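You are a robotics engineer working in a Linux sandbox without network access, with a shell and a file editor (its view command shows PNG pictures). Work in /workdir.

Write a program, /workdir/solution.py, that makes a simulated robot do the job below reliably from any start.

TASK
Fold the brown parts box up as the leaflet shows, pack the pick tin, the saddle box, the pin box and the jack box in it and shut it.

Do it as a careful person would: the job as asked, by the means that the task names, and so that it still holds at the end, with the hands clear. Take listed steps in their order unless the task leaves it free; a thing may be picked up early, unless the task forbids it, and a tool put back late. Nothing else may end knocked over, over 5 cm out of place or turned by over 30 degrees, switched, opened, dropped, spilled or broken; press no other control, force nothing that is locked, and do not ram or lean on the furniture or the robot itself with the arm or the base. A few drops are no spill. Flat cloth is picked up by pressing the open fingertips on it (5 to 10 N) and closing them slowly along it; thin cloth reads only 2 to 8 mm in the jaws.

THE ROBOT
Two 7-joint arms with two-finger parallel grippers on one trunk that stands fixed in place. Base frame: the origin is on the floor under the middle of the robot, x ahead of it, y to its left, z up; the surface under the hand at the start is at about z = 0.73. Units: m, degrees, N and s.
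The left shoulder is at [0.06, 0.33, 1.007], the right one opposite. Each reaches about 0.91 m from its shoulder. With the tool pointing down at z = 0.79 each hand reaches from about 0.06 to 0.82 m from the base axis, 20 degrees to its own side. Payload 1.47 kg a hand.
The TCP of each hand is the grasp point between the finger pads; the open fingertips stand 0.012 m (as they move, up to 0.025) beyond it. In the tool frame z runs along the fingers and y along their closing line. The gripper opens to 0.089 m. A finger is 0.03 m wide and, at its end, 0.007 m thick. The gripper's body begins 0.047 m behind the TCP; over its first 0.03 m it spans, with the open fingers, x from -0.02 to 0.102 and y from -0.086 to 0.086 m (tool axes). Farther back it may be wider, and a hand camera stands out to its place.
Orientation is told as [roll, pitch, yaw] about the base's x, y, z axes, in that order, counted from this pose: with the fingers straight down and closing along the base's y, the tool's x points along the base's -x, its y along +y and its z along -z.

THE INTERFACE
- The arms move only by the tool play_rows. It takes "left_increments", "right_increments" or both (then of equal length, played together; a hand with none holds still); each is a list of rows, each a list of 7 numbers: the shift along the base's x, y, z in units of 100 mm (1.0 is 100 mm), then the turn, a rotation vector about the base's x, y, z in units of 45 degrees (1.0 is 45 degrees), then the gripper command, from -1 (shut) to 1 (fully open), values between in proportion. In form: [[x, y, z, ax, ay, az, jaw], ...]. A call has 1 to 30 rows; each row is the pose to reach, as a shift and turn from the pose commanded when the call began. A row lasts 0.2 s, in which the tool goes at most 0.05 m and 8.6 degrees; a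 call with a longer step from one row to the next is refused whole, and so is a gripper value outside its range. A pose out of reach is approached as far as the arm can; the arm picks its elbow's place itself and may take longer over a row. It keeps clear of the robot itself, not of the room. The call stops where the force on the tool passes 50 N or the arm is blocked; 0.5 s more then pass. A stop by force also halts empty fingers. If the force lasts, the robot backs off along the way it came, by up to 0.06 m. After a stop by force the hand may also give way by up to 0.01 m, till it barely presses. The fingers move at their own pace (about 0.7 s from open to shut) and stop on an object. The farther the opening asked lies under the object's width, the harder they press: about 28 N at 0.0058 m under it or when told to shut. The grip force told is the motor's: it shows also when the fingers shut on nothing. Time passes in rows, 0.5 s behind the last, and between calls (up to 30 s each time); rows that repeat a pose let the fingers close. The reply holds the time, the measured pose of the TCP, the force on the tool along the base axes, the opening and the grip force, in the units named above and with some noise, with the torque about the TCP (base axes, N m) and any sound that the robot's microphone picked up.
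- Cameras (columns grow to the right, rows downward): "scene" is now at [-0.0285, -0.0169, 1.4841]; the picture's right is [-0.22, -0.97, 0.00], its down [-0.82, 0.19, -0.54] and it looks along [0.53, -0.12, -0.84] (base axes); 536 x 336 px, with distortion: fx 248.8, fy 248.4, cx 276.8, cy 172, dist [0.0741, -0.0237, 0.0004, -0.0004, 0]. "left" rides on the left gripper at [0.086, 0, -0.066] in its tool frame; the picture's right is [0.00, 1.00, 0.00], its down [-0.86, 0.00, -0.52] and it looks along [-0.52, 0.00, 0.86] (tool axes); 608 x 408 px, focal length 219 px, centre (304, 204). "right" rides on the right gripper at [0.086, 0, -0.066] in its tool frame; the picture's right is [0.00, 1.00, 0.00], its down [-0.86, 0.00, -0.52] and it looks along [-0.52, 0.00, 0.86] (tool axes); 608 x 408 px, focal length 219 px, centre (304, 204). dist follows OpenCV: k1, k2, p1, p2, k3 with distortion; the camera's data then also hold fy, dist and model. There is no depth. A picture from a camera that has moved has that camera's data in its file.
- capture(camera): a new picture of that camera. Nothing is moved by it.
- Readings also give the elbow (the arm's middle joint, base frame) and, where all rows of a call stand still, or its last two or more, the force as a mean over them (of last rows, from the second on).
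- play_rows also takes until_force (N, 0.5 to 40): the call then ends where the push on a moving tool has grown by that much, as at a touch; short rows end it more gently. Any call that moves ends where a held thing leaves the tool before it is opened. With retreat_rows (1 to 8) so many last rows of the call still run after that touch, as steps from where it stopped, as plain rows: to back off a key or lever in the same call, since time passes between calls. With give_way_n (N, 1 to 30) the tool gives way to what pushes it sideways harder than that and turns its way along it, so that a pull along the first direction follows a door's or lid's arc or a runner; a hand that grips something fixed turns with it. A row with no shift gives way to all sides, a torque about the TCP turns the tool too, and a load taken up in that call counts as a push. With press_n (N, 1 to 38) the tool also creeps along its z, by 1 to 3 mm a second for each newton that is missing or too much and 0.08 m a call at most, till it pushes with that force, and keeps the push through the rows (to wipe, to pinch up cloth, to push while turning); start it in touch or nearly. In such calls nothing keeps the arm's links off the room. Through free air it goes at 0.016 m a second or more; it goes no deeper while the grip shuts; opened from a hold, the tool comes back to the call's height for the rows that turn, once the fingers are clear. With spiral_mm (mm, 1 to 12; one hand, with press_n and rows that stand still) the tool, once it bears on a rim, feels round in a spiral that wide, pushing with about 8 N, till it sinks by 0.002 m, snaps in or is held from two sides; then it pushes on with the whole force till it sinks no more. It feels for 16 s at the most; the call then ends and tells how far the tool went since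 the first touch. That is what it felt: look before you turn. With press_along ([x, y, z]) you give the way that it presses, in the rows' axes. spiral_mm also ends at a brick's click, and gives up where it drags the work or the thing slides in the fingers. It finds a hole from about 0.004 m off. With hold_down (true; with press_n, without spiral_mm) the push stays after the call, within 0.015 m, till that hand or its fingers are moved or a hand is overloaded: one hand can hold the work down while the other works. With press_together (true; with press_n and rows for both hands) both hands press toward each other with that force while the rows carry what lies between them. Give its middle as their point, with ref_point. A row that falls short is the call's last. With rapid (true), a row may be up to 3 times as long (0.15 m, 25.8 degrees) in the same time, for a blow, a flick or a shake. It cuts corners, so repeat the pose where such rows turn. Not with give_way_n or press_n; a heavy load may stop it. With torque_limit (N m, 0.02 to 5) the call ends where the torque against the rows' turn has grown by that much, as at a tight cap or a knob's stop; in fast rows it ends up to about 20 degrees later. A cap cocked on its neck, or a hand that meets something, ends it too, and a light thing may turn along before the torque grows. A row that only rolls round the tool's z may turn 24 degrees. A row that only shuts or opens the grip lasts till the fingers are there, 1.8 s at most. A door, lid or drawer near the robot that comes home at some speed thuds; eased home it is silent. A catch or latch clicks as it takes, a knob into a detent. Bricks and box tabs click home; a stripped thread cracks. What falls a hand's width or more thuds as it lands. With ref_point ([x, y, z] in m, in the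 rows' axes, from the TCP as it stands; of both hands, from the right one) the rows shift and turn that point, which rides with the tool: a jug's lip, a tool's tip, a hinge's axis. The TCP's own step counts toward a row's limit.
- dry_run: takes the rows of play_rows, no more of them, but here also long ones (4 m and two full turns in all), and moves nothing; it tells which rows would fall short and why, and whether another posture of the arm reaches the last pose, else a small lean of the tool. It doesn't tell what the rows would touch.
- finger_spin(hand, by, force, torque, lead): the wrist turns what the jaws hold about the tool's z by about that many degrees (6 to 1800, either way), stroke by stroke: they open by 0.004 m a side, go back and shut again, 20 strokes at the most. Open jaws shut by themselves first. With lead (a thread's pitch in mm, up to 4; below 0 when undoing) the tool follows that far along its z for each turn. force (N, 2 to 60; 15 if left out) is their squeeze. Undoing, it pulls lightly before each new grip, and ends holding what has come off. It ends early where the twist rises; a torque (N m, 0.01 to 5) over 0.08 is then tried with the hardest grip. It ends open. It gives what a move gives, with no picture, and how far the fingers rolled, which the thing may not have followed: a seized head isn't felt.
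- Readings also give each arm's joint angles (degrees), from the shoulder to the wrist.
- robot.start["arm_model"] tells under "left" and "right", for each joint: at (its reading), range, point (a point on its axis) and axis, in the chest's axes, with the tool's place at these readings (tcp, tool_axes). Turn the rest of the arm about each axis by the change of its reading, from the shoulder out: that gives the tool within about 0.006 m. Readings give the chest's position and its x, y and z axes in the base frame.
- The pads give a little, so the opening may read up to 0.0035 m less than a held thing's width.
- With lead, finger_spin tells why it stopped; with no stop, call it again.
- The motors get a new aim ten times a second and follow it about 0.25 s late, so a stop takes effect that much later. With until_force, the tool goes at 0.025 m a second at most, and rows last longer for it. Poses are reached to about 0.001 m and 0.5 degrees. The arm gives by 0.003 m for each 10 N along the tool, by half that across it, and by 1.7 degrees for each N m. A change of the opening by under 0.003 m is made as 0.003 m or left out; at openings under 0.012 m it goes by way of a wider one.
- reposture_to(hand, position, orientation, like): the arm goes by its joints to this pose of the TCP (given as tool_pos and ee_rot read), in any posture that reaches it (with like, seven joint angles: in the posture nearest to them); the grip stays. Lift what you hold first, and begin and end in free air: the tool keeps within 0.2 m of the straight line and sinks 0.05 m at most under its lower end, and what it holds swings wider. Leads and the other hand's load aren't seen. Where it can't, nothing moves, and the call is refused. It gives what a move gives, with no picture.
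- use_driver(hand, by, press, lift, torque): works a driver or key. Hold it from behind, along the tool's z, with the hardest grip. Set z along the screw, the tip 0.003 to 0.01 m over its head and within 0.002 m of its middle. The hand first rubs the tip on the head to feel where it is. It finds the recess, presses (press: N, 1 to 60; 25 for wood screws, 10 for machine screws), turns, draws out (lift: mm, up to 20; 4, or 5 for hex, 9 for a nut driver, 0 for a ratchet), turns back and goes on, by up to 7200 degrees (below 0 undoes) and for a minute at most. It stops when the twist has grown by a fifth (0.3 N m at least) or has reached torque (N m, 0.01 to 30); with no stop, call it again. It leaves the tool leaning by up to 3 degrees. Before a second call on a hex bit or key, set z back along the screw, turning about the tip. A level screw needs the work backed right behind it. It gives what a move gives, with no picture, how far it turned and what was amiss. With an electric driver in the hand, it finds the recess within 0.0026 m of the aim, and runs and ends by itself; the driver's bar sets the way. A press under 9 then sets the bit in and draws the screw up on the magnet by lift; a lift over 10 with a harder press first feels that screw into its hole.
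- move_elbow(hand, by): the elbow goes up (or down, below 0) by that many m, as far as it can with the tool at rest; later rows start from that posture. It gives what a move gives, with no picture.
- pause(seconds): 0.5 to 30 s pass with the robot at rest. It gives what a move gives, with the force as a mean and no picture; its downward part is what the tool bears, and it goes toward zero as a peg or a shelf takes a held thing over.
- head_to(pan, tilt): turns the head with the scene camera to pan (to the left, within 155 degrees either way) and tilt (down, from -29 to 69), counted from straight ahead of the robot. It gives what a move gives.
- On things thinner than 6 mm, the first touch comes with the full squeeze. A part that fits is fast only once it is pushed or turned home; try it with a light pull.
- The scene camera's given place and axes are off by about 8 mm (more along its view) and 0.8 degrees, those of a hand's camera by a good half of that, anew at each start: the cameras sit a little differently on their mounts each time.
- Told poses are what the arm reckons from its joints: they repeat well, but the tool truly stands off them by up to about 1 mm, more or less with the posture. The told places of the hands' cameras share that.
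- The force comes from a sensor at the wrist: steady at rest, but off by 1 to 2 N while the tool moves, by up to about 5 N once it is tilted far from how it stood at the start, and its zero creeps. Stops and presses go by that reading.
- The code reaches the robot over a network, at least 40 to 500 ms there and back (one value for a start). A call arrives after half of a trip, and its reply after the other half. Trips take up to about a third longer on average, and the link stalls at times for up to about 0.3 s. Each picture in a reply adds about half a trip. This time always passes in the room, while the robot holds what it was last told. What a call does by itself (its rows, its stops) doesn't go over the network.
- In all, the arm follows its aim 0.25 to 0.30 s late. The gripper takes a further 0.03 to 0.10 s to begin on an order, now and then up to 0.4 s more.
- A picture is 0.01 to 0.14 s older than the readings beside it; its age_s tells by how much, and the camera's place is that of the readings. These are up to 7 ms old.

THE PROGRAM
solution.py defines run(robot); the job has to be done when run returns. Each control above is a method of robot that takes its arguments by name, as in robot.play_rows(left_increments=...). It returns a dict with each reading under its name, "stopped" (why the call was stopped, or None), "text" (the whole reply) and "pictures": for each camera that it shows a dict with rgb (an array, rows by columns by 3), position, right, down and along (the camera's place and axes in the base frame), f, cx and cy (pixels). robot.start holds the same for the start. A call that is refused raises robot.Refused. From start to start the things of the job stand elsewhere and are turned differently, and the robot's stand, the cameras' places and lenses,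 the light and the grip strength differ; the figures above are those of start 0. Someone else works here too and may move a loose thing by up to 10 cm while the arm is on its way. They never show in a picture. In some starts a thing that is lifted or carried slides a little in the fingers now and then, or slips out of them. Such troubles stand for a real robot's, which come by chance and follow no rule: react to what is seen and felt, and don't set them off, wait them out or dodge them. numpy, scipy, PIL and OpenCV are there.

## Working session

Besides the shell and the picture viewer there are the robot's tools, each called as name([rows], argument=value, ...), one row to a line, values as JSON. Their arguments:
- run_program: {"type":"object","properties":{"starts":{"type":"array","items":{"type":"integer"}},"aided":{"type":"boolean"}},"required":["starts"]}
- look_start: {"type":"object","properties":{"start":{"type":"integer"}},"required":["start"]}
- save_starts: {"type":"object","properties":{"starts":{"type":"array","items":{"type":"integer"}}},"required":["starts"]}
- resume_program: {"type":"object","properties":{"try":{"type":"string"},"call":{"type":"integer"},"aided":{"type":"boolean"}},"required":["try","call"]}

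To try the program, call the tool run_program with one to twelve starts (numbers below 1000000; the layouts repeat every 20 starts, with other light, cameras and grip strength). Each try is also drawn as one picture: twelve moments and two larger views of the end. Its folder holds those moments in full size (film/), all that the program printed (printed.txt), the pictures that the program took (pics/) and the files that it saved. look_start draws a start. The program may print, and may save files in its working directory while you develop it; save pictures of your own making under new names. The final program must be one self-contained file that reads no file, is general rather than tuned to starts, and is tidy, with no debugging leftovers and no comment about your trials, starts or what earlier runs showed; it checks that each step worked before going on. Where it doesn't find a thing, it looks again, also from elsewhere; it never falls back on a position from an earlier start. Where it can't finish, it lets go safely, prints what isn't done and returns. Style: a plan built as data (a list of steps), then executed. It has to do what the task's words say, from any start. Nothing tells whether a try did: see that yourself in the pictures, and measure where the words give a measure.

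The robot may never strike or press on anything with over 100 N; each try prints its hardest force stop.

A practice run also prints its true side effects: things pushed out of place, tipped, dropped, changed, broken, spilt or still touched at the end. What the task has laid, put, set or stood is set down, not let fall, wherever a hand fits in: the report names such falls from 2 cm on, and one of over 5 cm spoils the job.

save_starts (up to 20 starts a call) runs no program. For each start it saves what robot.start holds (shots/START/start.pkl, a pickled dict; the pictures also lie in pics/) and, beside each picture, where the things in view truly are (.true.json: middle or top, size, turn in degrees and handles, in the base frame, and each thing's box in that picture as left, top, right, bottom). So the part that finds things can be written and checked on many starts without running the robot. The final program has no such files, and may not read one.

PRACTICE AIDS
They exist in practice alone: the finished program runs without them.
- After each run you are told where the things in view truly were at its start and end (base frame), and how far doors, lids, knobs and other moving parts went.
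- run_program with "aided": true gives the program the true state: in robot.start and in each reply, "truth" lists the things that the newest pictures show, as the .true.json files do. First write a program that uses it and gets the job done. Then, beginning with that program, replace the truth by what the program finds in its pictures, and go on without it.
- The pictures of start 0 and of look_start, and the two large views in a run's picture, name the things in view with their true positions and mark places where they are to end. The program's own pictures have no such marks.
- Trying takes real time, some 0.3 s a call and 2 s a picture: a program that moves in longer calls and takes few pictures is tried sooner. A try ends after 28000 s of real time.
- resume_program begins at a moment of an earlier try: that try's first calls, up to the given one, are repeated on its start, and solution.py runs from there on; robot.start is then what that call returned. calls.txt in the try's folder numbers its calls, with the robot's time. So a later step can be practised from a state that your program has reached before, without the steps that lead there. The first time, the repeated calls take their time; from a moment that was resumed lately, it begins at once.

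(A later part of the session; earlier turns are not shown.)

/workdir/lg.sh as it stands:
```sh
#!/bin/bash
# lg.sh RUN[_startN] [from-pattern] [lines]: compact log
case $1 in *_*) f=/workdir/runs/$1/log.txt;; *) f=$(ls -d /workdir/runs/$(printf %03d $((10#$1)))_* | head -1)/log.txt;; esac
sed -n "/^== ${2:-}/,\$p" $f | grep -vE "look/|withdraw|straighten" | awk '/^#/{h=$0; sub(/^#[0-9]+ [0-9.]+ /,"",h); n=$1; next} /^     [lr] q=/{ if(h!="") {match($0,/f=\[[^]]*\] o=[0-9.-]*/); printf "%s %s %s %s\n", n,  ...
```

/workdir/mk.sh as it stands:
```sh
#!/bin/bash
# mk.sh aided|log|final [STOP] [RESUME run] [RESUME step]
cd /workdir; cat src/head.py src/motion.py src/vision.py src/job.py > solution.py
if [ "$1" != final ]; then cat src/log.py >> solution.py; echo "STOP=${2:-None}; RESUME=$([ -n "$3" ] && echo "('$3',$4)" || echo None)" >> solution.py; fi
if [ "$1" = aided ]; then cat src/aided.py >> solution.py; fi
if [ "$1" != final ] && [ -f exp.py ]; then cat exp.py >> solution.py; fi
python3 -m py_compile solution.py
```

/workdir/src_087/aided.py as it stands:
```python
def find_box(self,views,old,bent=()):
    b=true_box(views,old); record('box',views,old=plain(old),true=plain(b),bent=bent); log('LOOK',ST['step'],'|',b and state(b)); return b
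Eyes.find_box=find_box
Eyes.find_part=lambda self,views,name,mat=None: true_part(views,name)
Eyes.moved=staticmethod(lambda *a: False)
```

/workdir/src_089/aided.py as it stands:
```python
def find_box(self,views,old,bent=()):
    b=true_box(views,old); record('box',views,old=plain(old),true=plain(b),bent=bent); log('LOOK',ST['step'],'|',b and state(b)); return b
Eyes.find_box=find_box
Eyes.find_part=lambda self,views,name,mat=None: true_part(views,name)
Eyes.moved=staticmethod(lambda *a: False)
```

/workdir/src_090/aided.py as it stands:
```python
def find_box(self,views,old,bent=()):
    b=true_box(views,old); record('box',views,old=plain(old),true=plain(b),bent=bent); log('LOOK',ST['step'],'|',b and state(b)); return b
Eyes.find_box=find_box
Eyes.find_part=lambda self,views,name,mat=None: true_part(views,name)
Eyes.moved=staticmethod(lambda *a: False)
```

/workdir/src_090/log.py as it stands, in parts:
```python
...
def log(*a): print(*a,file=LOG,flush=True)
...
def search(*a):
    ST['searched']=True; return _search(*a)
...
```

```bash
cd /workdir && grep -nE "^LOOK|^==|  T " runs/091_start104/log.txt | sed -n '/fold the left lid wing/,/shut the lid (after/p' | cut -c1-170 | head -40
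```

```text
666:== fold the left lid wing (after call 343)
684:     T LW=48 [605, -6, 778, 78.0, 43]
687:     T LW=20 [605, -6, 778, 78.0, 43]
694:     T LW=55 [605, -6, 778, 78.0, 43]
697:     T LW=85 [605, -6, 778, 78.0, 43]
700:     T LW=42 [605, -6, 778, 78.0, 43]
705:     T LW=146 [605, -6, 778, 78.0, 43]
711:     T LW=84 [605, -6, 778, 78.0, 43]
720:LOOK fold the left lid wing | (622,-12,78) LW=90 s0.96 | err 0.1,-2.5,-0.5 LW=84+5
721:== fold the right lid wing (after call 368)
741:     T RW=52 [604, -6, 778, 78.0, 42]
744:     T RW=23 [604, -6, 778, 78.0, 42]
751:     T RW=59 [604, -6, 778, 78.0, 42]
754:     T RW=89 [604, -6, 778, 78.0, 42]
757:     T RW=43 [604, -6, 778, 78.0, 42]
762:     T RW=150 [604, -6, 778, 78.0, 42]
768:     T RW=87 [604, -6, 778, 78.0, 42]
775:LOOK fold the right lid wing | (621,-12,78) RW=88 s0.94 | err 0.5,-2.1,-0.4 LW=84+5
776:== set the tray down (after call 393)
783:     T RW=90 [603, -9, 777, 77.0, 41]
786:     T BW=39 [490, -15, 775, 0.0, 39]
789:     T BW=41 [490, -30, 732, 0.0, 0]
792:     T RW=87 [490, -30, 731, 0.0, 0]
798:LOOK set the tray down | (490,-31,-0) TR=0 LBE=83 LFE=86 FW=93 s0.93 | err -0.7,-1.4,-0.3 
799:== bring the tray to the parts (after call 405)
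800:== make sure of the tabs (after call 405)
816:LOOK make sure of the tabs | (483,-35,-1) LW=87 s0.92 | err -0.7,-1.5,-0.4 WT=88-24
817:== pack the pick tin (after call 416)
842:LOOK pack the pick tin | (483,-35,-1)  s0.92 | err -1.0,-1.9,-0.4 WT=88-24
843:== pack the saddle box (after call 432)
868:LOOK pack the saddle box | (482,-35,-1)  s0.92 | err -1.3,-1.9,-0.4 WT=88-24
869:== pack the pin box (after call 448)
896:LOOK pack the pin box | (482,-35,-1)  s0.92 | err -1.3,-1.9,-0.4 WT=88-24
897:== pack the jack box (after call 465)
924:LOOK pack the jack box | (482,-35,-1)  s0.92 | err -0.9,-1.4,-0.7 WT=88-24
925:== shut the lid (after call 482)
```

```bash
cd /workdir && cat > t20.py <<'E'
import glob,pickle,re,os,numpy as np
for n in ('080','081','082','083','084','085','086','087','089','091'):
  for d in sorted(glob.glob(f'runs/{n}_*')):
    if not os.path.exists(d+'/rec.pkl'): continue
    R=pickle.load(open(d+'/rec.pkl','rb')); L=open(d+'/log.txt').read()
    out=os.path.basename(d).ljust(13)
    for w,sh in (('left lid wing','LW'),('right lid wing','RW')):
        m=re.search(rf'== fold the {w}.*?(?=\n== )',L,re.S)
        if not m: continue
        tops=[int(x) for x in re.findall(rf'  T .*?{sh}=(\d+)',m.group(0)) if int(x)>120]
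        rs=[r for r in R if r['kind']=='box' and r['step']==f'fold the {w}' and r['got'] and r['true']]
        out+=f' {sh} max{tops} '+' '.join(f"{r['true'][3].get(w,0):.1f}/{r['got'][3].get(w,0):.1f}" for r in rs)
        rs=[r for r in R if r['kind']=='box' and r['step'].startswith(('set the tray','make sure','pack')) and r['got'] and r['true']]
        if rs: out+=f" pk {rs[-1]['true'][3].get(w,0):.1f}/{rs[-1]['got'][3].get(w,0):.1f} |"
    m=re.search(r'== shut the lid.*',L,re.S)
    if m:
        f=re.findall(r'l q=.*?f=\[([^]]*)\]',m.group(0))
        z=[float(x.split(',')[2]) for x in f]; out+=f" Fz {np.round(np.array(z[1:9])-z[0]).astype(int).tolist()}"
    print(out)
E
python3 t20.py
```

```text
080_start0    LW max[147] 85.2/90.2 pk 85.1/88.7 | RW max[147] 85.0/87.3 pk 85.0/87.8 | Fz [0, 2, 1, -1, 0, 1, 2, 1]
080_start3    LW max[147] 85.2/88.2 pk 85.1/86.8 | RW max[147, 156] 85.2/86.2 92.2/93.3 pk 89.6/91.7 | Fz [0, 2, 2, 0, -2, 1, 2, 1]
081_start0   
082_start3   
083_start21   LW max[146] 84.9/90.1 pk 84.8/87.3 | RW max[148] 85.8/87.4 pk 85.8/88.7 | Fz [0, 2, 2, 0, 1, 3, 2, 2]
083_start25  
083_start27   LW max[145] 84.1/88.7 pk 84.1/85.6 | RW max[149] 86.2/87.4 pk 86.2/89.6 | Fz [0, 2, 1, -1, 0, 2, 3, 2]
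083_start31   LW max[148] 86.2/89.4 pk 86.1/88.7 | RW max[149] 86.7/88.0 pk 86.7/88.7 | Fz [0, 2, 4, 3, 4, 6, 6, 6]
083_start32   LW max[146] 84.9/88.1 pk 84.8/87.1 | RW max[149] 86.3/87.4 pk 86.3/88.3 | Fz [0, 2, 4, 2, 4, 5, 5, 5]
083_start33   LW max[149] 87.1/91.0 pk 87.0/90.3 | RW max[147] 85.8/86.8 pk 85.8/87.1 | Fz [0, 1, 2, -1, 0, 3, 2, 2]
084_start10  
085_start10  
086_start22   LW max[148] 85.6/89.5 pk 85.5/87.4 | RW max[148] 85.8/87.2 pk 85.8/87.6 | Fz [-1, 1, 3, 2, 2, 3, 3, 3]
086_start24   LW max[145] 84.7/91.4 pk 84.6/87.4 | RW max[150] 86.8/87.9 pk 86.8/88.5 | Fz [0, 2, 3, 2, 0, 4, 3, 0]
086_start26   LW max[148] 85.9/89.2 pk 85.8/88.2 | RW max[148, 156] 85.8/86.4 92.3/93.3 pk 90.4/92.2 | Fz [0, 1, 4, 0, -1, 2, 1, 1]
086_start28   LW max[149] 86.8/90.0 pk 86.7/88.6 | RW max[148] 0.5/-0.4 0.5/-0.5 86.2/87.8 pk 86.1/87.3 | Fz [0, 2, 3, -1, 0, 2, 2, 2]
086_start29   LW max[151] 87.4/92.0 pk 87.3/90.1 | RW max[148] 85.5/87.2 pk 85.5/87.5 | Fz [0, 2, 4, -1, 0, 2, 3, 2]
086_start30   LW max[147] 85.5/91.3 pk 85.4/88.5 | RW max[146, 155] 85.1/86.2 91.6/92.8 pk 89.8/91.5 | Fz [0, 1, 1, 0, -1, 1, 2, 2]
086_start34   LW max[147] 85.4/90.1 pk 85.3/88.9 | RW max[150] 87.0/88.1 pk 87.0/89.7 | Fz [0, 1, 1, 0, -1, 3, 2, 3]
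086_start35   LW max[148] 86.1/90.1 pk 86.0/89.2 | RW max[150] 87.6/89.2 pk 87.6/90.5 | Fz [0, 2, 2, -2, 1, 3, 2, 1]
086_start36   LW max[148] 86.6/90.3 pk 86.5/89.7 | RW max[148] 86.1/87.0 pk 86.0/87.6 | Fz [0, 2, 2, -1, -1, 2, 2, 1]
086_start37   LW max[148] 86.1/91.4 pk 86.0/88.5 | RW max[146] 85.1/86.5 pk 85.1/87.5 | Fz [0, 2, 2, -1, -2, 2, 2, 2]
086_start38   LW max[152] 88.5/92.2 pk 88.4/91.1 | RW max[144, 152] 83.4/86.0 89.7/91.9 pk 89.7/91.6 | Fz [0, 2, 2, -1, 0, 1, 2, 3]
086_start45   LW max[151] 87.5/91.5 pk 87.4/91.1 | RW max[142, 156] 82.7/84.7 92.2/94.0 pk 89.6/91.3 | Fz [0, 2, 2, 1, 0, 3, 1, 3]
087_start39   LW max[148] 85.6/86.8 pk 85.5/87.3 | RW max[147, 156] 85.5/86.2 92.6/93.6 pk 90.2/92.3 | Fz [0, 2, 4, 0, -1, 2, 2, 2]
087_start42   LW max[146, 157] 84.3/85.3 92.7/96.9 pk 92.7/95.6 | RW max[148] 85.6/87.8 pk 85.6/88.3 | Fz [0, 3, 2, -1, 0, 2, 2, 2]
087_start44   LW max[148] 86.0/89.8 pk 85.9/88.0 | RW max[150] 87.8/89.5 pk 87.8/89.8 | Fz [0, 1, 1, 0, 0, 2, 2, 2]
087_start48   LW max[148] 86.4/89.0 pk 86.3/87.9 | RW max[148] 86.4/88.2 pk 86.3/87.8 | Fz [0, 2, 5, 1, -1, 2, 3, 2]
087_start49   LW max[149] 85.4/90.3 pk 85.3/87.7 | RW max[148] 85.6/88.1 pk 85.6/88.2 | Fz [0, 2, 4, 0, 0, 3, 2, 2]
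087_start50   LW max[148] 85.8/90.0 pk 85.7/88.1 | RW max[148] 85.9/87.2 pk 85.9/88.0 | Fz [0, 2, 4, -1, -1, 1, 2, 2]
087_start54   LW max[146] 85.2/89.8 pk 85.1/87.6 | RW max[148] 85.8/86.9 pk 85.8/87.7 | Fz [0, 2, 4, -1, -1, 2, 3, 2]
087_start58   LW max[149] 86.8/88.7 pk 86.7/89.2 | RW max[149, 156] 86.3/86.4 93.0/93.0 pk 89.6/91.3 | Fz [0, 2, 3, -1, -2, 2, 2, 2]
089_start60   LW max[146] 84.3/88.0 pk 84.2/86.9 | RW max[150] 87.1/88.4 pk 87.1/89.1 | Fz [0, 2, 1, 0, -1, 2, 2, 1]
089_start61   LW max[146, 155] 85.4/86.0 92.2/94.9 pk 92.1/94.6 | RW max[147] 86.3/87.1 pk 86.3/87.4 | Fz [0, 2, 3, -1, 0, 3, 2, 2]
089_start62   LW max[146] 85.2/89.4 pk 85.1/88.4 | RW max[148] 85.9/87.0 pk 85.9/88.5 | Fz [0, 1, 2, 0, 0, 1, 2, 2]
089_start63   LW max[148] 85.4/90.1 pk 85.3/87.5 | RW max[148] 85.8/87.5 pk 85.8/88.7 | Fz [0, 2, 4, 0, 0, 1, 1, 2]
089_start65   LW max[148] 86.2/88.7 pk 86.1/89.2 | RW max[150] 87.5/88.3 pk 87.5/90.5 | Fz [0, 2, 4, 0, -1, 1, 2, 1]
089_start66   LW max[147, 156] 85.5/85.8 92.6/94.7 pk 92.5/94.4 | RW max[148] 86.1/86.9 pk 86.1/87.6 | Fz [0, 2, 5, 0, -1, 2, 2, 2]
091_start104  LW max[146] 84.5/89.6 pk 84.4/86.6 | RW max[150] 87.0/88.2 pk 87.0/89.4 | Fz [0, 3, 3, -1, 0, 2, 3, 2]
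091_start109  LW max[143] 83.1/88.3 pk 83.0/86.2 | RW max[151] 87.7/89.1 pk 87.7/89.4 | Fz [0, 13, 8, 7, 4, 11, 4, 3]
```

```bash
cd /workdir && sed -n '195,330p' runs/090_start109/calls.txt | awk '{printf "%s:%s:%s  ", $1,$2,substr($4,1,5)} NR%10==0{print ""}'; echo; ./lg.sh 091_start109 "crease the wall top" 75
```

```text
195:378.3:pause  196:380.4:play_  197:383.8:play_  198:387.3:play_  199:390.0:pause  200:392.1:play_  201:393.4:play_  202:397.3:play_  203:398.7:repos  204:398.8:captu  
205:399.1:captu  206:399.3:captu  207:406.0:play_  208:406.1:captu  209:408.1:play_  210:409.2:play_  211:410.3:play_  212:411.3:play_  213:413.4:play_  214:414.9:play_  
215:415.7:play_  216:422.5:play_  217:424.4:play_  218:426.8:play_  219:428.2:play_  220:429.1:play_  221:435.8:play_  222:437.9:play_  223:440.2:play_  224:441.7:play_  
225:442.6:play_  226:449.2:play_  227:451.7:play_  228:453.4:play_  229:454.8:play_  230:458.9:play_  231:459.9:play_  232:463.2:play_  233:467.9:pause  234:470.6:play_  
235:472.7:play_  236:473.9:play_  237:477.9:play_  238:480.8:repos  239:481.0:captu  240:481.2:captu  241:481.4:captu  242:488.2:play_  243:488.3:captu  244:490.3:play_  
245:491.4:play_  246:492.5:play_  247:493.6:play_  248:495.5:play_  249:495.7:captu  250:497.2:play_  251:498.9:play_  252:503.8:play_  253:505.4:play_  254:507.4:play_  
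255:508.7:play_  256:512.6:play_  257:512.8:captu  258:513.0:captu  259:513.2:captu  260:519.8:play_  261:519.9:captu  262:521.9:play_  263:523.0:play_  264:524.0:play_  
265:525.2:play_  266:527.3:play_  267:529.6:play_  268:535.3:play_  269:537.2:play_  270:539.3:play_  271:541.5:play_  272:543.5:play_  273:545.9:play_  274:548.2:play_  
275:550.5:play_  276:552.8:play_  277:554.3:play_  278:556.8:play_  279:558.2:play_  280:562.1:play_  281:563.3:repos  282:565.0:repos  283:565.1:captu  284:565.4:captu  
285:565.7:captu  286:572.7:play_  287:572.9:captu  288:574.8:play_  289:575.9:play_  290:577.0:play_  291:578.0:play_  292:580.1:play_  293:583.2:play_  294:588.9:play_  
295:590.6:play_  296:592.7:play_  297:594.8:play_  298:596.9:play_  299:599.7:play_  300:602.0:play_  301:604.3:play_  302:606.5:play_  303:608.0:play_  304:610.6:play_  
305:612.0:play_  306:617.2:play_  307:618.4:repos  308:620.2:repos  309:620.4:captu  310:620.6:captu  311:620.8:captu  312:627.0:play_  313:627.2:captu  314:629.1:play_  
315:630.2:play_  316:631.3:play_  317:632.4:play_  318:634.5:play_  319:636.8:play_  320:642.7:play_  321:644.4:play_  322:646.4:play_  323:648.5:play_  324:650.6:play_  
325:652.9:play_  326:655.2:play_  327:657.5:play_  328:659.8:play_  329:661.2:play_  330:664.2:play_  
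== crease the wall top (after call 206)
#207 crease_wall_top/hold/approach/go    l f=[0.9, -0.2, 0.0] o=0.0
#209 crease_wall_top/hold/press    l f=[-2.6, 2.6, 15.1] o=0.0
#210 crease_wall_top/hold/press    l f=[-4.0, 2.7, 25.2] o=0.0
#211 crease_wall_top/hold/press    l f=[-0.5, 0.1, 23.2] o=0.0
#212 crease_wall_top/hold/press    l f=[0.1, 0.5, 24.5] o=0.0
#213 crease_wall_top/pry/go    r f=[0.3, -0.1, 0.3] o=50.2
#214 crease_wall_top/pry    r f=[-1.8, -1.7, 6.5] o=50.9
#215 crease_wall_top/pry    r f=[-1.0, -3.4, 5.7] o=50.9
#216 crease_wall_top/pry ['press_n', 'press_along']   l f=[0.0, 1.0, 24.8] o=0.0
     T WT=4 IW=-2 [449, 19, 731, 0.0, 0]
#217 crease_wall_top/pry    r f=[0.4, -0.1, -0.2] o=50.2
#218 crease_wall_top/pry/go    r f=[0.4, -0.3, -0.2] o=50.2
#219 crease_wall_top/pry    r f=[-2.0, -1.8, 6.5] o=50.9
#220 crease_wall_top/pry    r f=[-1.2, -2.2, 5.4] o=50.5
#221 crease_wall_top/pry ['press_n', 'press_along']   l f=[0.3, 1.1, 24.4] o=0.0
     T FW=29 WT=19 IW=10 [449, 19, 731, 0.0, 0]
#222 crease_wall_top/pry    r f=[0.4, -0.2, -0.2] o=50.2
     T FW=9 WT=6 IW=1 [449, 19, 731, 0.0, 0]
#223 crease_wall_top/pry/go    r f=[0.1, 0.0, 0.0] o=50.2
#224 crease_wall_top/pry    r f=[-2.4, -1.1, 8.0] o=50.9
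     T FW=4 [449, 19, 731, 0.0, 0]
#225 crease_wall_top/pry    r f=[-1.2, -2.9, 5.5] o=50.9
#226 crease_wall_top/pry ['press_n', 'press_along']   l f=[0.6, 1.0, 24.1] o=0.0
     T FW=37 WT=17 IW=8 [449, 19, 731, 0.0, 0]
#227 crease_wall_top/pry    r f=[0.1, 0.0, 0.0] o=50.2
     T FW=14 WT=7 IW=1 [449, 19, 731, 0.0, 0]
#228 crease_wall_top/slip_under    r f=[0.4, -0.1, 0.4] o=30.0
     T FW=10 [449, 19, 731, 0.0, 0]
#229 crease_wall_top/slip_under    r f=[0.4, -0.2, 0.1] o=30.0
#230 crease_wall_top    r f=[0.0, 4.8, 5.0] o=8.0
     T FW=12 WT=28 IW=10 [449, 19, 731, 0.0, 0]
#231 crease_wall_top/pinch    r f=[1.9, 9.6, 4.4] o=6.8
     T FW=10 WT=36 IW=6 [449, 19, 731, 0.0, 0]
#232 crease_wall_top    r f=[-1.4, -1.7, 6.2] o=3.0
     T FW=3 WT=90 [449, 19, 731, 0.0, 0]
#233 crease_wall_top/pause ['seconds']   l f=[0.7, 0.3, 23.8] o=0.0
#234 crease_wall_top    r f=[0.8, 2.5, 1.6] o=3.0
     T WT=56 IW=1 [449, 19, 731, 0.0, 0]
#235 crease_wall_top/release    r f=[0.3, 0.1, 0.0] o=39.9
     T FW=9 WT=50 [449, 19, 731, 0.0, 0]
LOOK crease the wall top | (446,20,0) FW=8 WT=52 s0.98 | err -0.3,-1.0,0.3 
== raise the front wall (after call 242)
#243 raise_front_wall/hold/approach/go    l f=[0.9, -0.3, 0.1] o=0.0
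#245 raise_front_wall/hold/press    l f=[-2.7, 2.7, 15.0] o=0.0
#246 raise_front_wall/hold/press    l f=[-4.6, 1.7, 23.0] o=0.0
#247 raise_front_wall/hold/press    l f=[-1.2, 0.3, 24.8] o=0.0
#248 raise_front_wall/grab/approach/go    r f=[0.1, 0.2, -0.3] o=36.1
#250 raise_front_wall/grab    r f=[0.4, 0.1, 0.1] o=36.1
#251 raise_front_wall/grab/pinch    r f=[-2.6, 0.0, 0.6] o=3.0
#252 raise_front_wall    r f=[1.2, -2.0, -2.7] o=3.0
     T LS=79 RS=78 LFE=81 RFE=81 FW=59 WT=43 IW=-1 [447, 21, 731, 0.0, 0]
#253 raise_front_wall    r f=[0.5, 0.0, -0.5] o=3.0
     T LFE=76 RFE=75 FW=40 WT=53 IW=0 [447, 21, 731, 0.0, 0]
#254 raise_front_wall/release    r f=[-0.1, 0.0, 0.2] o=39.9
     T FW=29 WT=51 [447, 21, 731, 0.0, 0]
LOOK raise the front wall | (445,21,-0) LS=85 RS=79 FW=28 s0.97 | err -0.0,-1.4,0.3 LS=79+6
== roll the inner wall into its slots (after call 260)
#261 roll_inner_wall/hold/approach/go    l f=[1.0, 0.0, 0.0] o=0.0
#263 roll_inner_wall/hold/press    l f=[-3.3, 1.3, 14.3] o=0.0
#264 roll_inner_wall/hold/press    l f=[-5.1, 3.8, 24.9] o=0.0
#265 roll_inner_wall/hold/press    l f=[-0.4, -0.2, 22.1] o=0.0
#266 roll_inner_wall/hold/press    l f=[-0.3, 0.4, 25.3] o=0.0
#267 roll_inner_wall/go    r f=[0.5, -0.1, 0.2] o=80.2
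#268 roll_inner_wall    r f=[0.9, -0.7, -1.6] o=80.6
     T FW=43 [446, 22, 731, 0.0, 0]
#269 roll_inner_wall    r f=[-0.2, -2.9, 3.5] o=9.1
     T LS=90 RS=90 LFE=90 RFE=90 FW=90 WT=70 IW=110 [446, 22, 731, 0.0, 0]
#270 roll_inner_wall    r f=[0.9, 2.5, 4.2] o=12.5
     T WT=68 [446, 22, 731, 0.0, 0]
#271 roll_inner_wall    r f=[-0.3, -7.4, 2.4] o=11.0
     T WT=72 [446, 22, 732, 0.0, 0]
#272 roll_inner_wall    r f=[4.4, 4.8, 0.1] o=14.1
     T WT=69 [446, 22, 731, 0.0, 0]
#273 roll_inner_wall    r f=[-0.4, -8.4, 2.6] o=11.8
```

```bash
cd /workdir && ./lg.sh 091_start109 "roll the inner" 40 | tail -28; ./mk.sh log 15 091_start109 13; tail -1 solution.py
```

```text
     T WT=68 [446, 22, 731, 0.0, 0]
#271 roll_inner_wall    r f=[-0.3, -7.4, 2.4] o=11.0
     T WT=72 [446, 22, 732, 0.0, 0]
#272 roll_inner_wall    r f=[4.4, 4.8, 0.1] o=14.1
     T WT=69 [446, 22, 731, 0.0, 0]
#273 roll_inner_wall    r f=[-0.4, -8.4, 2.6] o=11.8
     T WT=72 [446, 22, 732, 0.0, 1]
#274 roll_inner_wall    r f=[4.8, 7.5, -0.2] o=15.2
     T WT=68 IW=106 [446, 22, 731, 0.0, 0]
#275 roll_inner_wall    r f=[-0.2, -10.1, 3.0] o=11.8
     T WT=72 IW=108 [446, 22, 732, 0.0, 0]
#276 roll_inner_wall    r f=[4.9, 6.9, 0.1] o=16.0
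     T WT=67 IW=106 [446, 22, 731, 0.0, 0]
#277 roll_inner_wall    r f=[-0.5, -11.3, 2.8] o=11.8
     T WT=72 IW=108 [447, 23, 732, 0.0, 0]
#278 roll_inner_wall    r f=[2.0, -6.2, 1.4] o=9.1
#279 roll_inner_wall/release    r f=[-0.6, -7.8, 0.4] o=38.8
LOOK roll the inner wall into its slots | (443,24,-0) RS=89 LFE=78 RFE=81 FW=91 WT=61 IW=100 s0.93 | err -0.6,-1.6,0.3 LS=90-5
== press the tabs home (after call 285)
#286 press_tabs_home/approach/go    r f=[0.4, 0.2, 0.0] o=0.0
#288 press_tabs_home/press    r f=[-5.0, -2.8, 17.1] o=0.0
     HEARD ['heard: click, click'] play_rows
     T WT=82 IW=97 [444, 26, 731, 0.0, 0]
#289 press_tabs_home/press    r f=[-4.2, -2.4, 22.6] o=0.0
     T WT=86 IW=94 [444, 26, 731, 0.0, 0]
#290 press_tabs_home/press    r f=[-0.3, 0.1, 23.6] o=0.0
#291 press_tabs_home/press    r f=[-1.5, -0.7, 27.2] o=0.0
LOOK press the tabs home | (438,20,-1) LFE=81 RFE=84 WT=58 s0.96 | err -0.6,-1.7,0.2 WT=88-29
STOP=15; RESUME=('091_start109',13)
```

resume_program(try="090_start109", call=259, aided=true)

```text
start 109: the program ran to its end; ended at 780 s after 133 calls; force stops 0; side effects: none; picture: runs/092_start109/film.png
truly, at the start (base frame, m): brown parts box middle [0.461, 0.208, 0.732], turned 53.0 degrees; pick tin middle [0.43, -0.11, 0.738], turned -93.0 degrees; brown parts box inside top [0.46, 0.209, 0.733], turned 53.0 degrees; saddle box middle [0.522, -0.253, 0.738], turned -178.0 degrees; pin box middle [0.74, 0.011, 0.738], turned 177.0 degrees; jack box middle [0.548, -0.08, 0.739], turned -140.0 degrees; brown parts box front wall middle [0.536, 0.151, 0.732], turned to -0.0 degrees (shut 90.0, open 0.0); brown parts box wall top middle [0.558, 0.134, 0.732], turned to 0.0 degrees (shut 90.0, open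 0.0); brown parts box inner wall middle [0.58, 0.118, 0.732], turned to 0.0 degrees (shut 90.0, open 0.0); brown parts box right front ear middle [0.604, 0.239, 0.732], turned to -0.0 degrees (shut 90.0, open 0.0); brown parts box right side middle [0.528, 0.296, 0.732], turned to -0.0 degrees (shut 90.0, open 0.0); brown parts box left front ear middle [0.47, 0.062, 0.732], turned to -0.0 degrees (shut 90.0, open 0.0); brown parts box left side middle [0.394, 0.119, 0.732], turned to -0.0 degrees (shut 90.0, open 0.0); brown parts box back wall middle [0.386, 0.264, 0.732], turned to -0.1 degrees (shut 90.0, open 0.0); brown parts box right back ear middle [0.453, 0.352, 0.732], turned to -0.0 degrees (shut 90.0, open 0.0); brown parts box left back ear middle [0.32, 0.175, 0.732], turned to -0.0 degrees (shut 90.0, open 0.0)
truly, at the end (base frame, m): brown parts box middle [0.436, 0.032, 0.731], turned -1.0 degrees; pick tin middle [0.375, -0.35, 0.738], turned -90.0 degrees; brown parts box inside top [0.436, 0.034, 0.733], turned -1.0 degrees; saddle box middle [0.475, -0.349, 0.738], turned 180.0 degrees; pin box middle [0.374, -0.449, 0.738], turned -90.0 degrees; jack box middle [0.465, -0.438, 0.739], turned -90.0 degrees; brown parts box wall top middle [0.434, -0.068, 0.773], turned to 35.7 degrees (shut 90.0, open 0.0); brown parts box inner wall middle [0.434, -0.045, 0.785], turned to 71.5 degrees (shut 90.0, open 0.0); brown parts box lid flap middle [0.44, 0.298, 0.732], turned to -0.0 degrees (shut 90.0, open 0.0); brown parts box right front ear middle [0.493, -0.037, 0.758], turned to 84.8 degrees (shut 90.0, open 0.0); brown parts box right lid wing middle [0.539, 0.216, 0.732], turned to 0.1 degrees (shut 90.0, open 0.0); brown parts box front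 wall middle [0.434, -0.052, 0.751], turned to 51.3 degrees (shut 90.0, open 0.0); brown parts box lid middle [0.439, 0.214, 0.732], turned to -0.1 degrees (shut 90.0, open 0.0); brown parts box left front ear middle [0.376, -0.035, 0.758], turned to 84.8 degrees (shut 90.0, open 0.0); brown parts box right side middle [0.524, 0.031, 0.756], turned to 86.9 degrees (shut 90.0, open 0.0); brown parts box right back ear middle [0.497, 0.1, 0.757], turned to 83.0 degrees (shut 90.0, open 0.0)
truly, parts that move: brown parts box front wall turns from 90 (shut) to 0 (open) degrees: -0 at the start, -0 to 90.5 on the way, 51.3 at the end; brown parts box wall top turns from 90 (shut) to 0 (open) degrees: 0 at the start, 0 to 74.2 on the way, 35.7 at the end; brown parts box inner wall turns from 90 (shut) to 0 (open) degrees: 0 at the start, -1.6 to 120 on the way, 71.5 at the end; brown parts box right front ear turns from 90 (shut) to 0 (open) degrees: -0 at the start, -27.8 to 134.2 on the way, 84.8 at the end; brown parts box right side turns from 90 (shut) to 0 (open) degrees: -0 at the start, -0 to 148.4 on the way, 86.9 at the end; brown parts box left front ear turns from 90 (shut) to 0 (open) degrees: -0 at the start, -27.8 to 135.4 on the way, 84.8 at the end; brown parts box left side turns from 90 (shut) to 0 (open) degrees: -0 at the start, -0 to 148.3 on the way, 86.8 at the end; brown parts box back wall turns from 90 (shut) to 0 (open) degrees: -0.1 at the start, -0.2 to 0.8 on the way, 0 at the end
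FAILED roll the inner wall into its slots
sim 779 calls 393
```

```bash
cd /workdir && ./lg.sh 092_start109 "roll the inner" 75 | grep -v hold/; cat > t21.py <<'E'
import glob,pickle,re,os,numpy as np
for n in ('086','087','089','091','092'):
  for d in sorted(glob.glob(f'runs/{n}_*')):
    L=open(d+'/log.txt').read()
    m=re.search(r'== roll the inner.*?(?=\n== |\Z)',L,re.S)
    pre=L[:m.start()]; 
    def last(k,t): 
        x=re.findall(rf'  T [^\n]*?\b{k}=(-?\d+)',t); return x[-1] if x else '0'
    s=m.group(0); calls=re.split(r'\n(?=#)',s); seq=[]; t=pre
    for c in calls:
        t+='\n'+c
        if re.match(r'#\d+ [\d.]+ roll_inner_wall  ',c):
            o=re.search(r'r q=.* o=([\d.]+)',c).group(1); seq.append(f"{last('WT',t)}/{last('IW',t)}/{float(o):.0f}"+('*' if 'HEARD' in c else ''))
    print(os.path.basename(d).ljust(13),'pre',last('FW',pre),last('WT',pre),last('IW',pre),'S',last('LS',pre),last('RS',pre),'|',' '.join(seq[1:11]),'|',last('FW',t),last('WT',t),last('IW',t))
E
python3 t21.py
```

```text
== roll the inner wall into its slots (after call 265)
     T LS=79 LBE=84 [442, 23, 731, -1.0, 0]
#272 roll_inner_wall/go    r f=[0.3, 0.0, 0.0] o=80.2
#273 roll_inner_wall    r f=[-0.3, -1.2, -1.2] o=80.6
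     T FW=40 [444, 22, 731, -1.0, 0]
#274 roll_inner_wall    r f=[0.0, -0.5, 0.3] o=9.1
     T LS=90 RS=90 LFE=90 RFE=90 FW=90 WT=60 IW=120 [444, 22, 731, -1.0, 0]
#275 roll_inner_wall    r f=[0.4, 5.6, 0.2] o=12.5
     T WT=58 [444, 22, 731, -1.0, 0]
#276 roll_inner_wall    r f=[-1.4, -4.6, 2.5] o=10.6
     T WT=61 [444, 22, 732, -1.0, 1]
#277 roll_inner_wall    r f=[1.8, 5.9, 0.0] o=14.1
     T WT=57 [444, 22, 731, -1.0, 0]
#278 roll_inner_wall    r f=[-0.7, -6.4, 2.6] o=11.0
     T WT=61 [444, 22, 732, 0.0, 1]
#279 roll_inner_wall    r f=[1.4, 6.4, 1.3] o=15.2
     T WT=56 IW=117 [444, 22, 731, 0.0, 0]
#280 roll_inner_wall    r f=[-0.3, -8.4, 2.7] o=11.0
     T WT=61 IW=119 [444, 22, 732, 0.0, 1]
#281 roll_inner_wall    r f=[3.7, 7.2, 1.5] o=16.0
     T WT=55 IW=117 [444, 22, 731, 0.0, 0]
#282 roll_inner_wall    r f=[-0.7, -9.2, 2.8] o=11.8
     T WT=60 IW=119 [444, 22, 732, 0.0, 0]
#283 roll_inner_wall    r f=[1.7, -4.8, 0.5] o=9.1
#284 roll_inner_wall/release    r f=[-0.3, -4.4, 0.0] o=39.5
     T LS=87 RS=87 LFE=85 RFE=85 FW=52 WT=36 IW=71 [444, 21, 731, 0.0, 0]
LOOK roll the inner wall into its slots | (441,23,-0) RS=88 FW=50 WT=91 s0.91 | err -0.7,-1.0,0.3 WT=36+56 IW=71-70
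#298 roll_inner_wall/go    r f=[0.4, 0.1, -0.3] o=80.6
#299 roll_inner_wall    r f=[0.4, 0.0, 0.0] o=80.6
#300 roll_inner_wall    r f=[0.4, 2.3, 4.5] o=14.8
     T LFE=90 RFE=90 FW=90 WT=57 IW=115 [442, 24, 731, 0.0, 0]
#301 roll_inner_wall    r f=[-0.6, -0.3, 6.5] o=12.2
     T WT=58 IW=118 [442, 24, 731, 0.0, 0]
#302 roll_inner_wall    r f=[0.3, -6.6, 3.1] o=11.8
     T WT=61 [442, 24, 732, 0.0, 0]
#303 roll_inner_wall    r f=[4.0, 7.2, -0.1] o=14.1
     T WT=58 IW=117 [442, 24, 731, 0.0, 0]
#304 roll_inner_wall    r f=[-0.7, -7.8, 3.1] o=11.8
     T WT=61 IW=119 [442, 24, 732, 0.0, 0]
#305 roll_inner_wall    r f=[4.5, 7.6, 0.0] o=15.2
     T WT=55 [442, 24, 731, 0.0, 0]
#306 roll_inner_wall    r f=[0.4, -8.4, 2.0] o=11.8
     T WT=61 [442, 24, 732, -1.0, 0]
#307 roll_inner_wall    r f=[4.9, 7.6, 0.6] o=16.0
     T WT=55 IW=117 [442, 24, 731, -1.0, 0]
#308 roll_inner_wall    r f=[-0.1, -9.3, 3.2] o=11.0
     T WT=60 IW=119 [442, 24, 732, -1.0, 1]
#309 roll_inner_wall    r f=[1.8, -5.8, 0.8] o=9.1
#310 roll_inner_wall/release    r f=[-0.2, -3.9, -0.6] o=38.8
     T LFE=85 RFE=86 FW=52 WT=36 IW=72 [442, 24, 731, -1.0, 0]
LOOK roll the inner wall into its slots | (439,25,-0) LS=88 s0.92 | err -0.6,-0.9,0.3 WT=36+55 IW=71-69
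#324 roll_inner_wall/go    r f=[0.4, -0.2, 0.0] o=80.2
#325 roll_inner_wall    r f=[0.2, -0.3, 0.1] o=80.2
#326 roll_inner_wall    r f=[1.6, -2.8, 5.0] o=9.1
     T LFE=90 RFE=90 FW=90 WT=60 IW=120 [441, 26, 731, -1.0, 0]
#327 roll_inner_wall    r f=[1.5, 2.9, 4.9] o=12.5
     T WT=58 IW=118 [441, 26, 731, -1.0, 0]
#328 roll_inner_wall    r f=[-0.4, -7.2, 3.9] o=11.0
     T WT=61 [441, 26, 731, -1.0, 0]
#329 roll_inner_wall    r f=[4.3, 6.7, 0.1] o=13.7
086_start22   pre 29 51 0 S 80 79 | 67/113/9 67/113/9 64/113/12 72/108/11 68/110/14 72/110/11 65/110/15 73/110/11 65/110/16 73/110/12 | 90 70 110
086_start24   pre 30 53 -2 S 80 79 | 70/110/9 70/108/12 76/105/12 73/105/14 75/105/12 72/105/15 75/105/12 72/105/16 75/105/11 75/105/9 | 90 75 105
086_start26   pre 29 53 -2 S 80 78 | 69/111/9 66/111/13 73/107/11 69/107/14 74/107/11 68/107/16 74/107/11 70/109/16 74/107/11 74/107/9 | 90 74 107
086_start28   pre 29 53 -0 S 80 79 | 70/110/10 69/108/12 79/101/12* 79/101/10 | 90 79 101
086_start29   pre 29 52 -1 S 80 78 | 70/110/10 69/108/12 80/101/12* 80/101/10 | 90 80 101
086_start30   pre 31 54 -1 S 80 79 | 97/62/23 85/80/20 79/86/22 70/105/14 80/101/12* 80/101/10 | 91 80 99
086_start34   pre 30 52 -0 S 80 78 | 70/110/9 70/110/13 79/101/12* 79/101/9 | 90 79 101
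086_start35   pre 30 51 -2 S 80 79 | 69/111/9 66/111/12 74/106/11 67/109/14 75/105/11 65/108/15 75/105/11 65/107/16 75/105/11 71/109/9 | 90 71 109
086_start36   pre 30 51 -2 S 80 80 | 71/109/10 71/109/12 80/101/12* 80/101/10 | 90 80 101
086_start37   pre 30 53 -3 S 80 80 | 95/65/23 79/88/18 74/94/20 70/108/14 81/100/12* 81/100/9 | 91 81 100
086_start38   pre 31 53 -1 S 81 79 | 96/63/24 96/63/24 88/72/26 74/97/16 70/103/18 70/108/15 81/100/12* 81/100/10 | 91 81 100
086_start45   pre 30 52 -1 S 80 79 | 71/109/10 71/109/12 80/101/12* 80/101/10 | 90 80 101
087_start39   pre 28 52 -0 S 80 79 | 70/110/9 68/110/12 79/101/12* 79/101/9 | 90 79 101
087_start42   pre 29 51 0 S 79 78 | 65/115/9 63/115/12 73/107/11 66/109/14 74/106/11 64/109/15 74/106/11 63/109/16 74/106/11 70/110/9 | 90 70 110
087_start44   pre 29 53 -2 S 81 80 | 70/110/9 70/110/13 79/101/12* 79/101/9 | 90 79 101
087_start48   pre 28 52 1 S 81 79 | 70/110/10 68/110/12 78/103/12 71/107/14 78/102/12 71/108/15 79/101/11* 79/101/9 | 90 79 101
087_start49   pre 30 53 -2 S 80 78 | 70/110/9 68/110/12 79/102/11 71/108/14 79/101/11* 79/101/9 | 90 79 101
087_start50   pre 30 52 -1 S 80 79 | 70/110/9 68/110/12 77/103/12 73/106/14 78/102/11 71/108/15 77/103/11 70/109/16 77/104/11 73/107/9 | 90 73 107
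087_start54   pre 29 52 -1 S 79 79 | 71/109/9 69/109/13 80/101/11* 80/101/9 | 90 80 101
087_start58   pre 29 55 -2 S 80 80 | 96/64/23 82/84/19 77/89/21 70/105/14 79/101/12 79/101/15 81/99/12* 81/99/9 | 91 81 99
089_start60   pre 29 51 0 S 80 79 | 67/113/9 65/113/12 73/107/11 67/109/14 73/109/11 64/109/16 75/106/11 64/108/16 75/105/11 71/109/9 | 90 71 109
089_start61   pre 29 51 -0 S 80 80 | 70/110/9 68/110/12 77/103/11 70/108/14 78/102/11 70/109/15 77/103/11 68/103/16 76/103/11 73/108/9 | 90 73 108
089_start62   pre 29 55 -1 S 80 79 | 71/109/9 71/109/13 80/101/12* 80/101/9 | 90 80 101
089_start63   pre 30 55 -1 S 81 79 | 94/66/23 76/93/16 71/101/17 71/109/14 81/100/12* 81/100/10 | 91 81 100
089_start65   pre 30 53 -2 S 80 80 | 70/110/9 68/110/12 79/102/11 72/107/14 80/101/11* 80/101/9 | 90 80 101
089_start66   pre 30 53 -2 S 80 80 | 71/110/9 68/110/12 80/101/11* 80/101/9 | 90 80 101
091_start104  pre 29 52 -1 S 79 78 | 68/112/10 65/112/12 76/104/11 66/109/14 79/101/11 67/107/15 79/101/11* 79/101/9 | 90 79 101
091_start109  pre 29 51 0 S 79 78 | 70/110/9 68/110/12 72/110/11 69/110/14 72/110/12 68/106/15 72/108/12 67/106/16 72/108/12 72/108/9 | 90 72 108
092_start109  pre 26 41 9 S 0 78 | 60/120/9 58/120/12 61/120/11 57/120/14 61/120/11 56/117/15 61/119/11 55/117/16 60/119/12 60/119/9 | 52 36 72
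```

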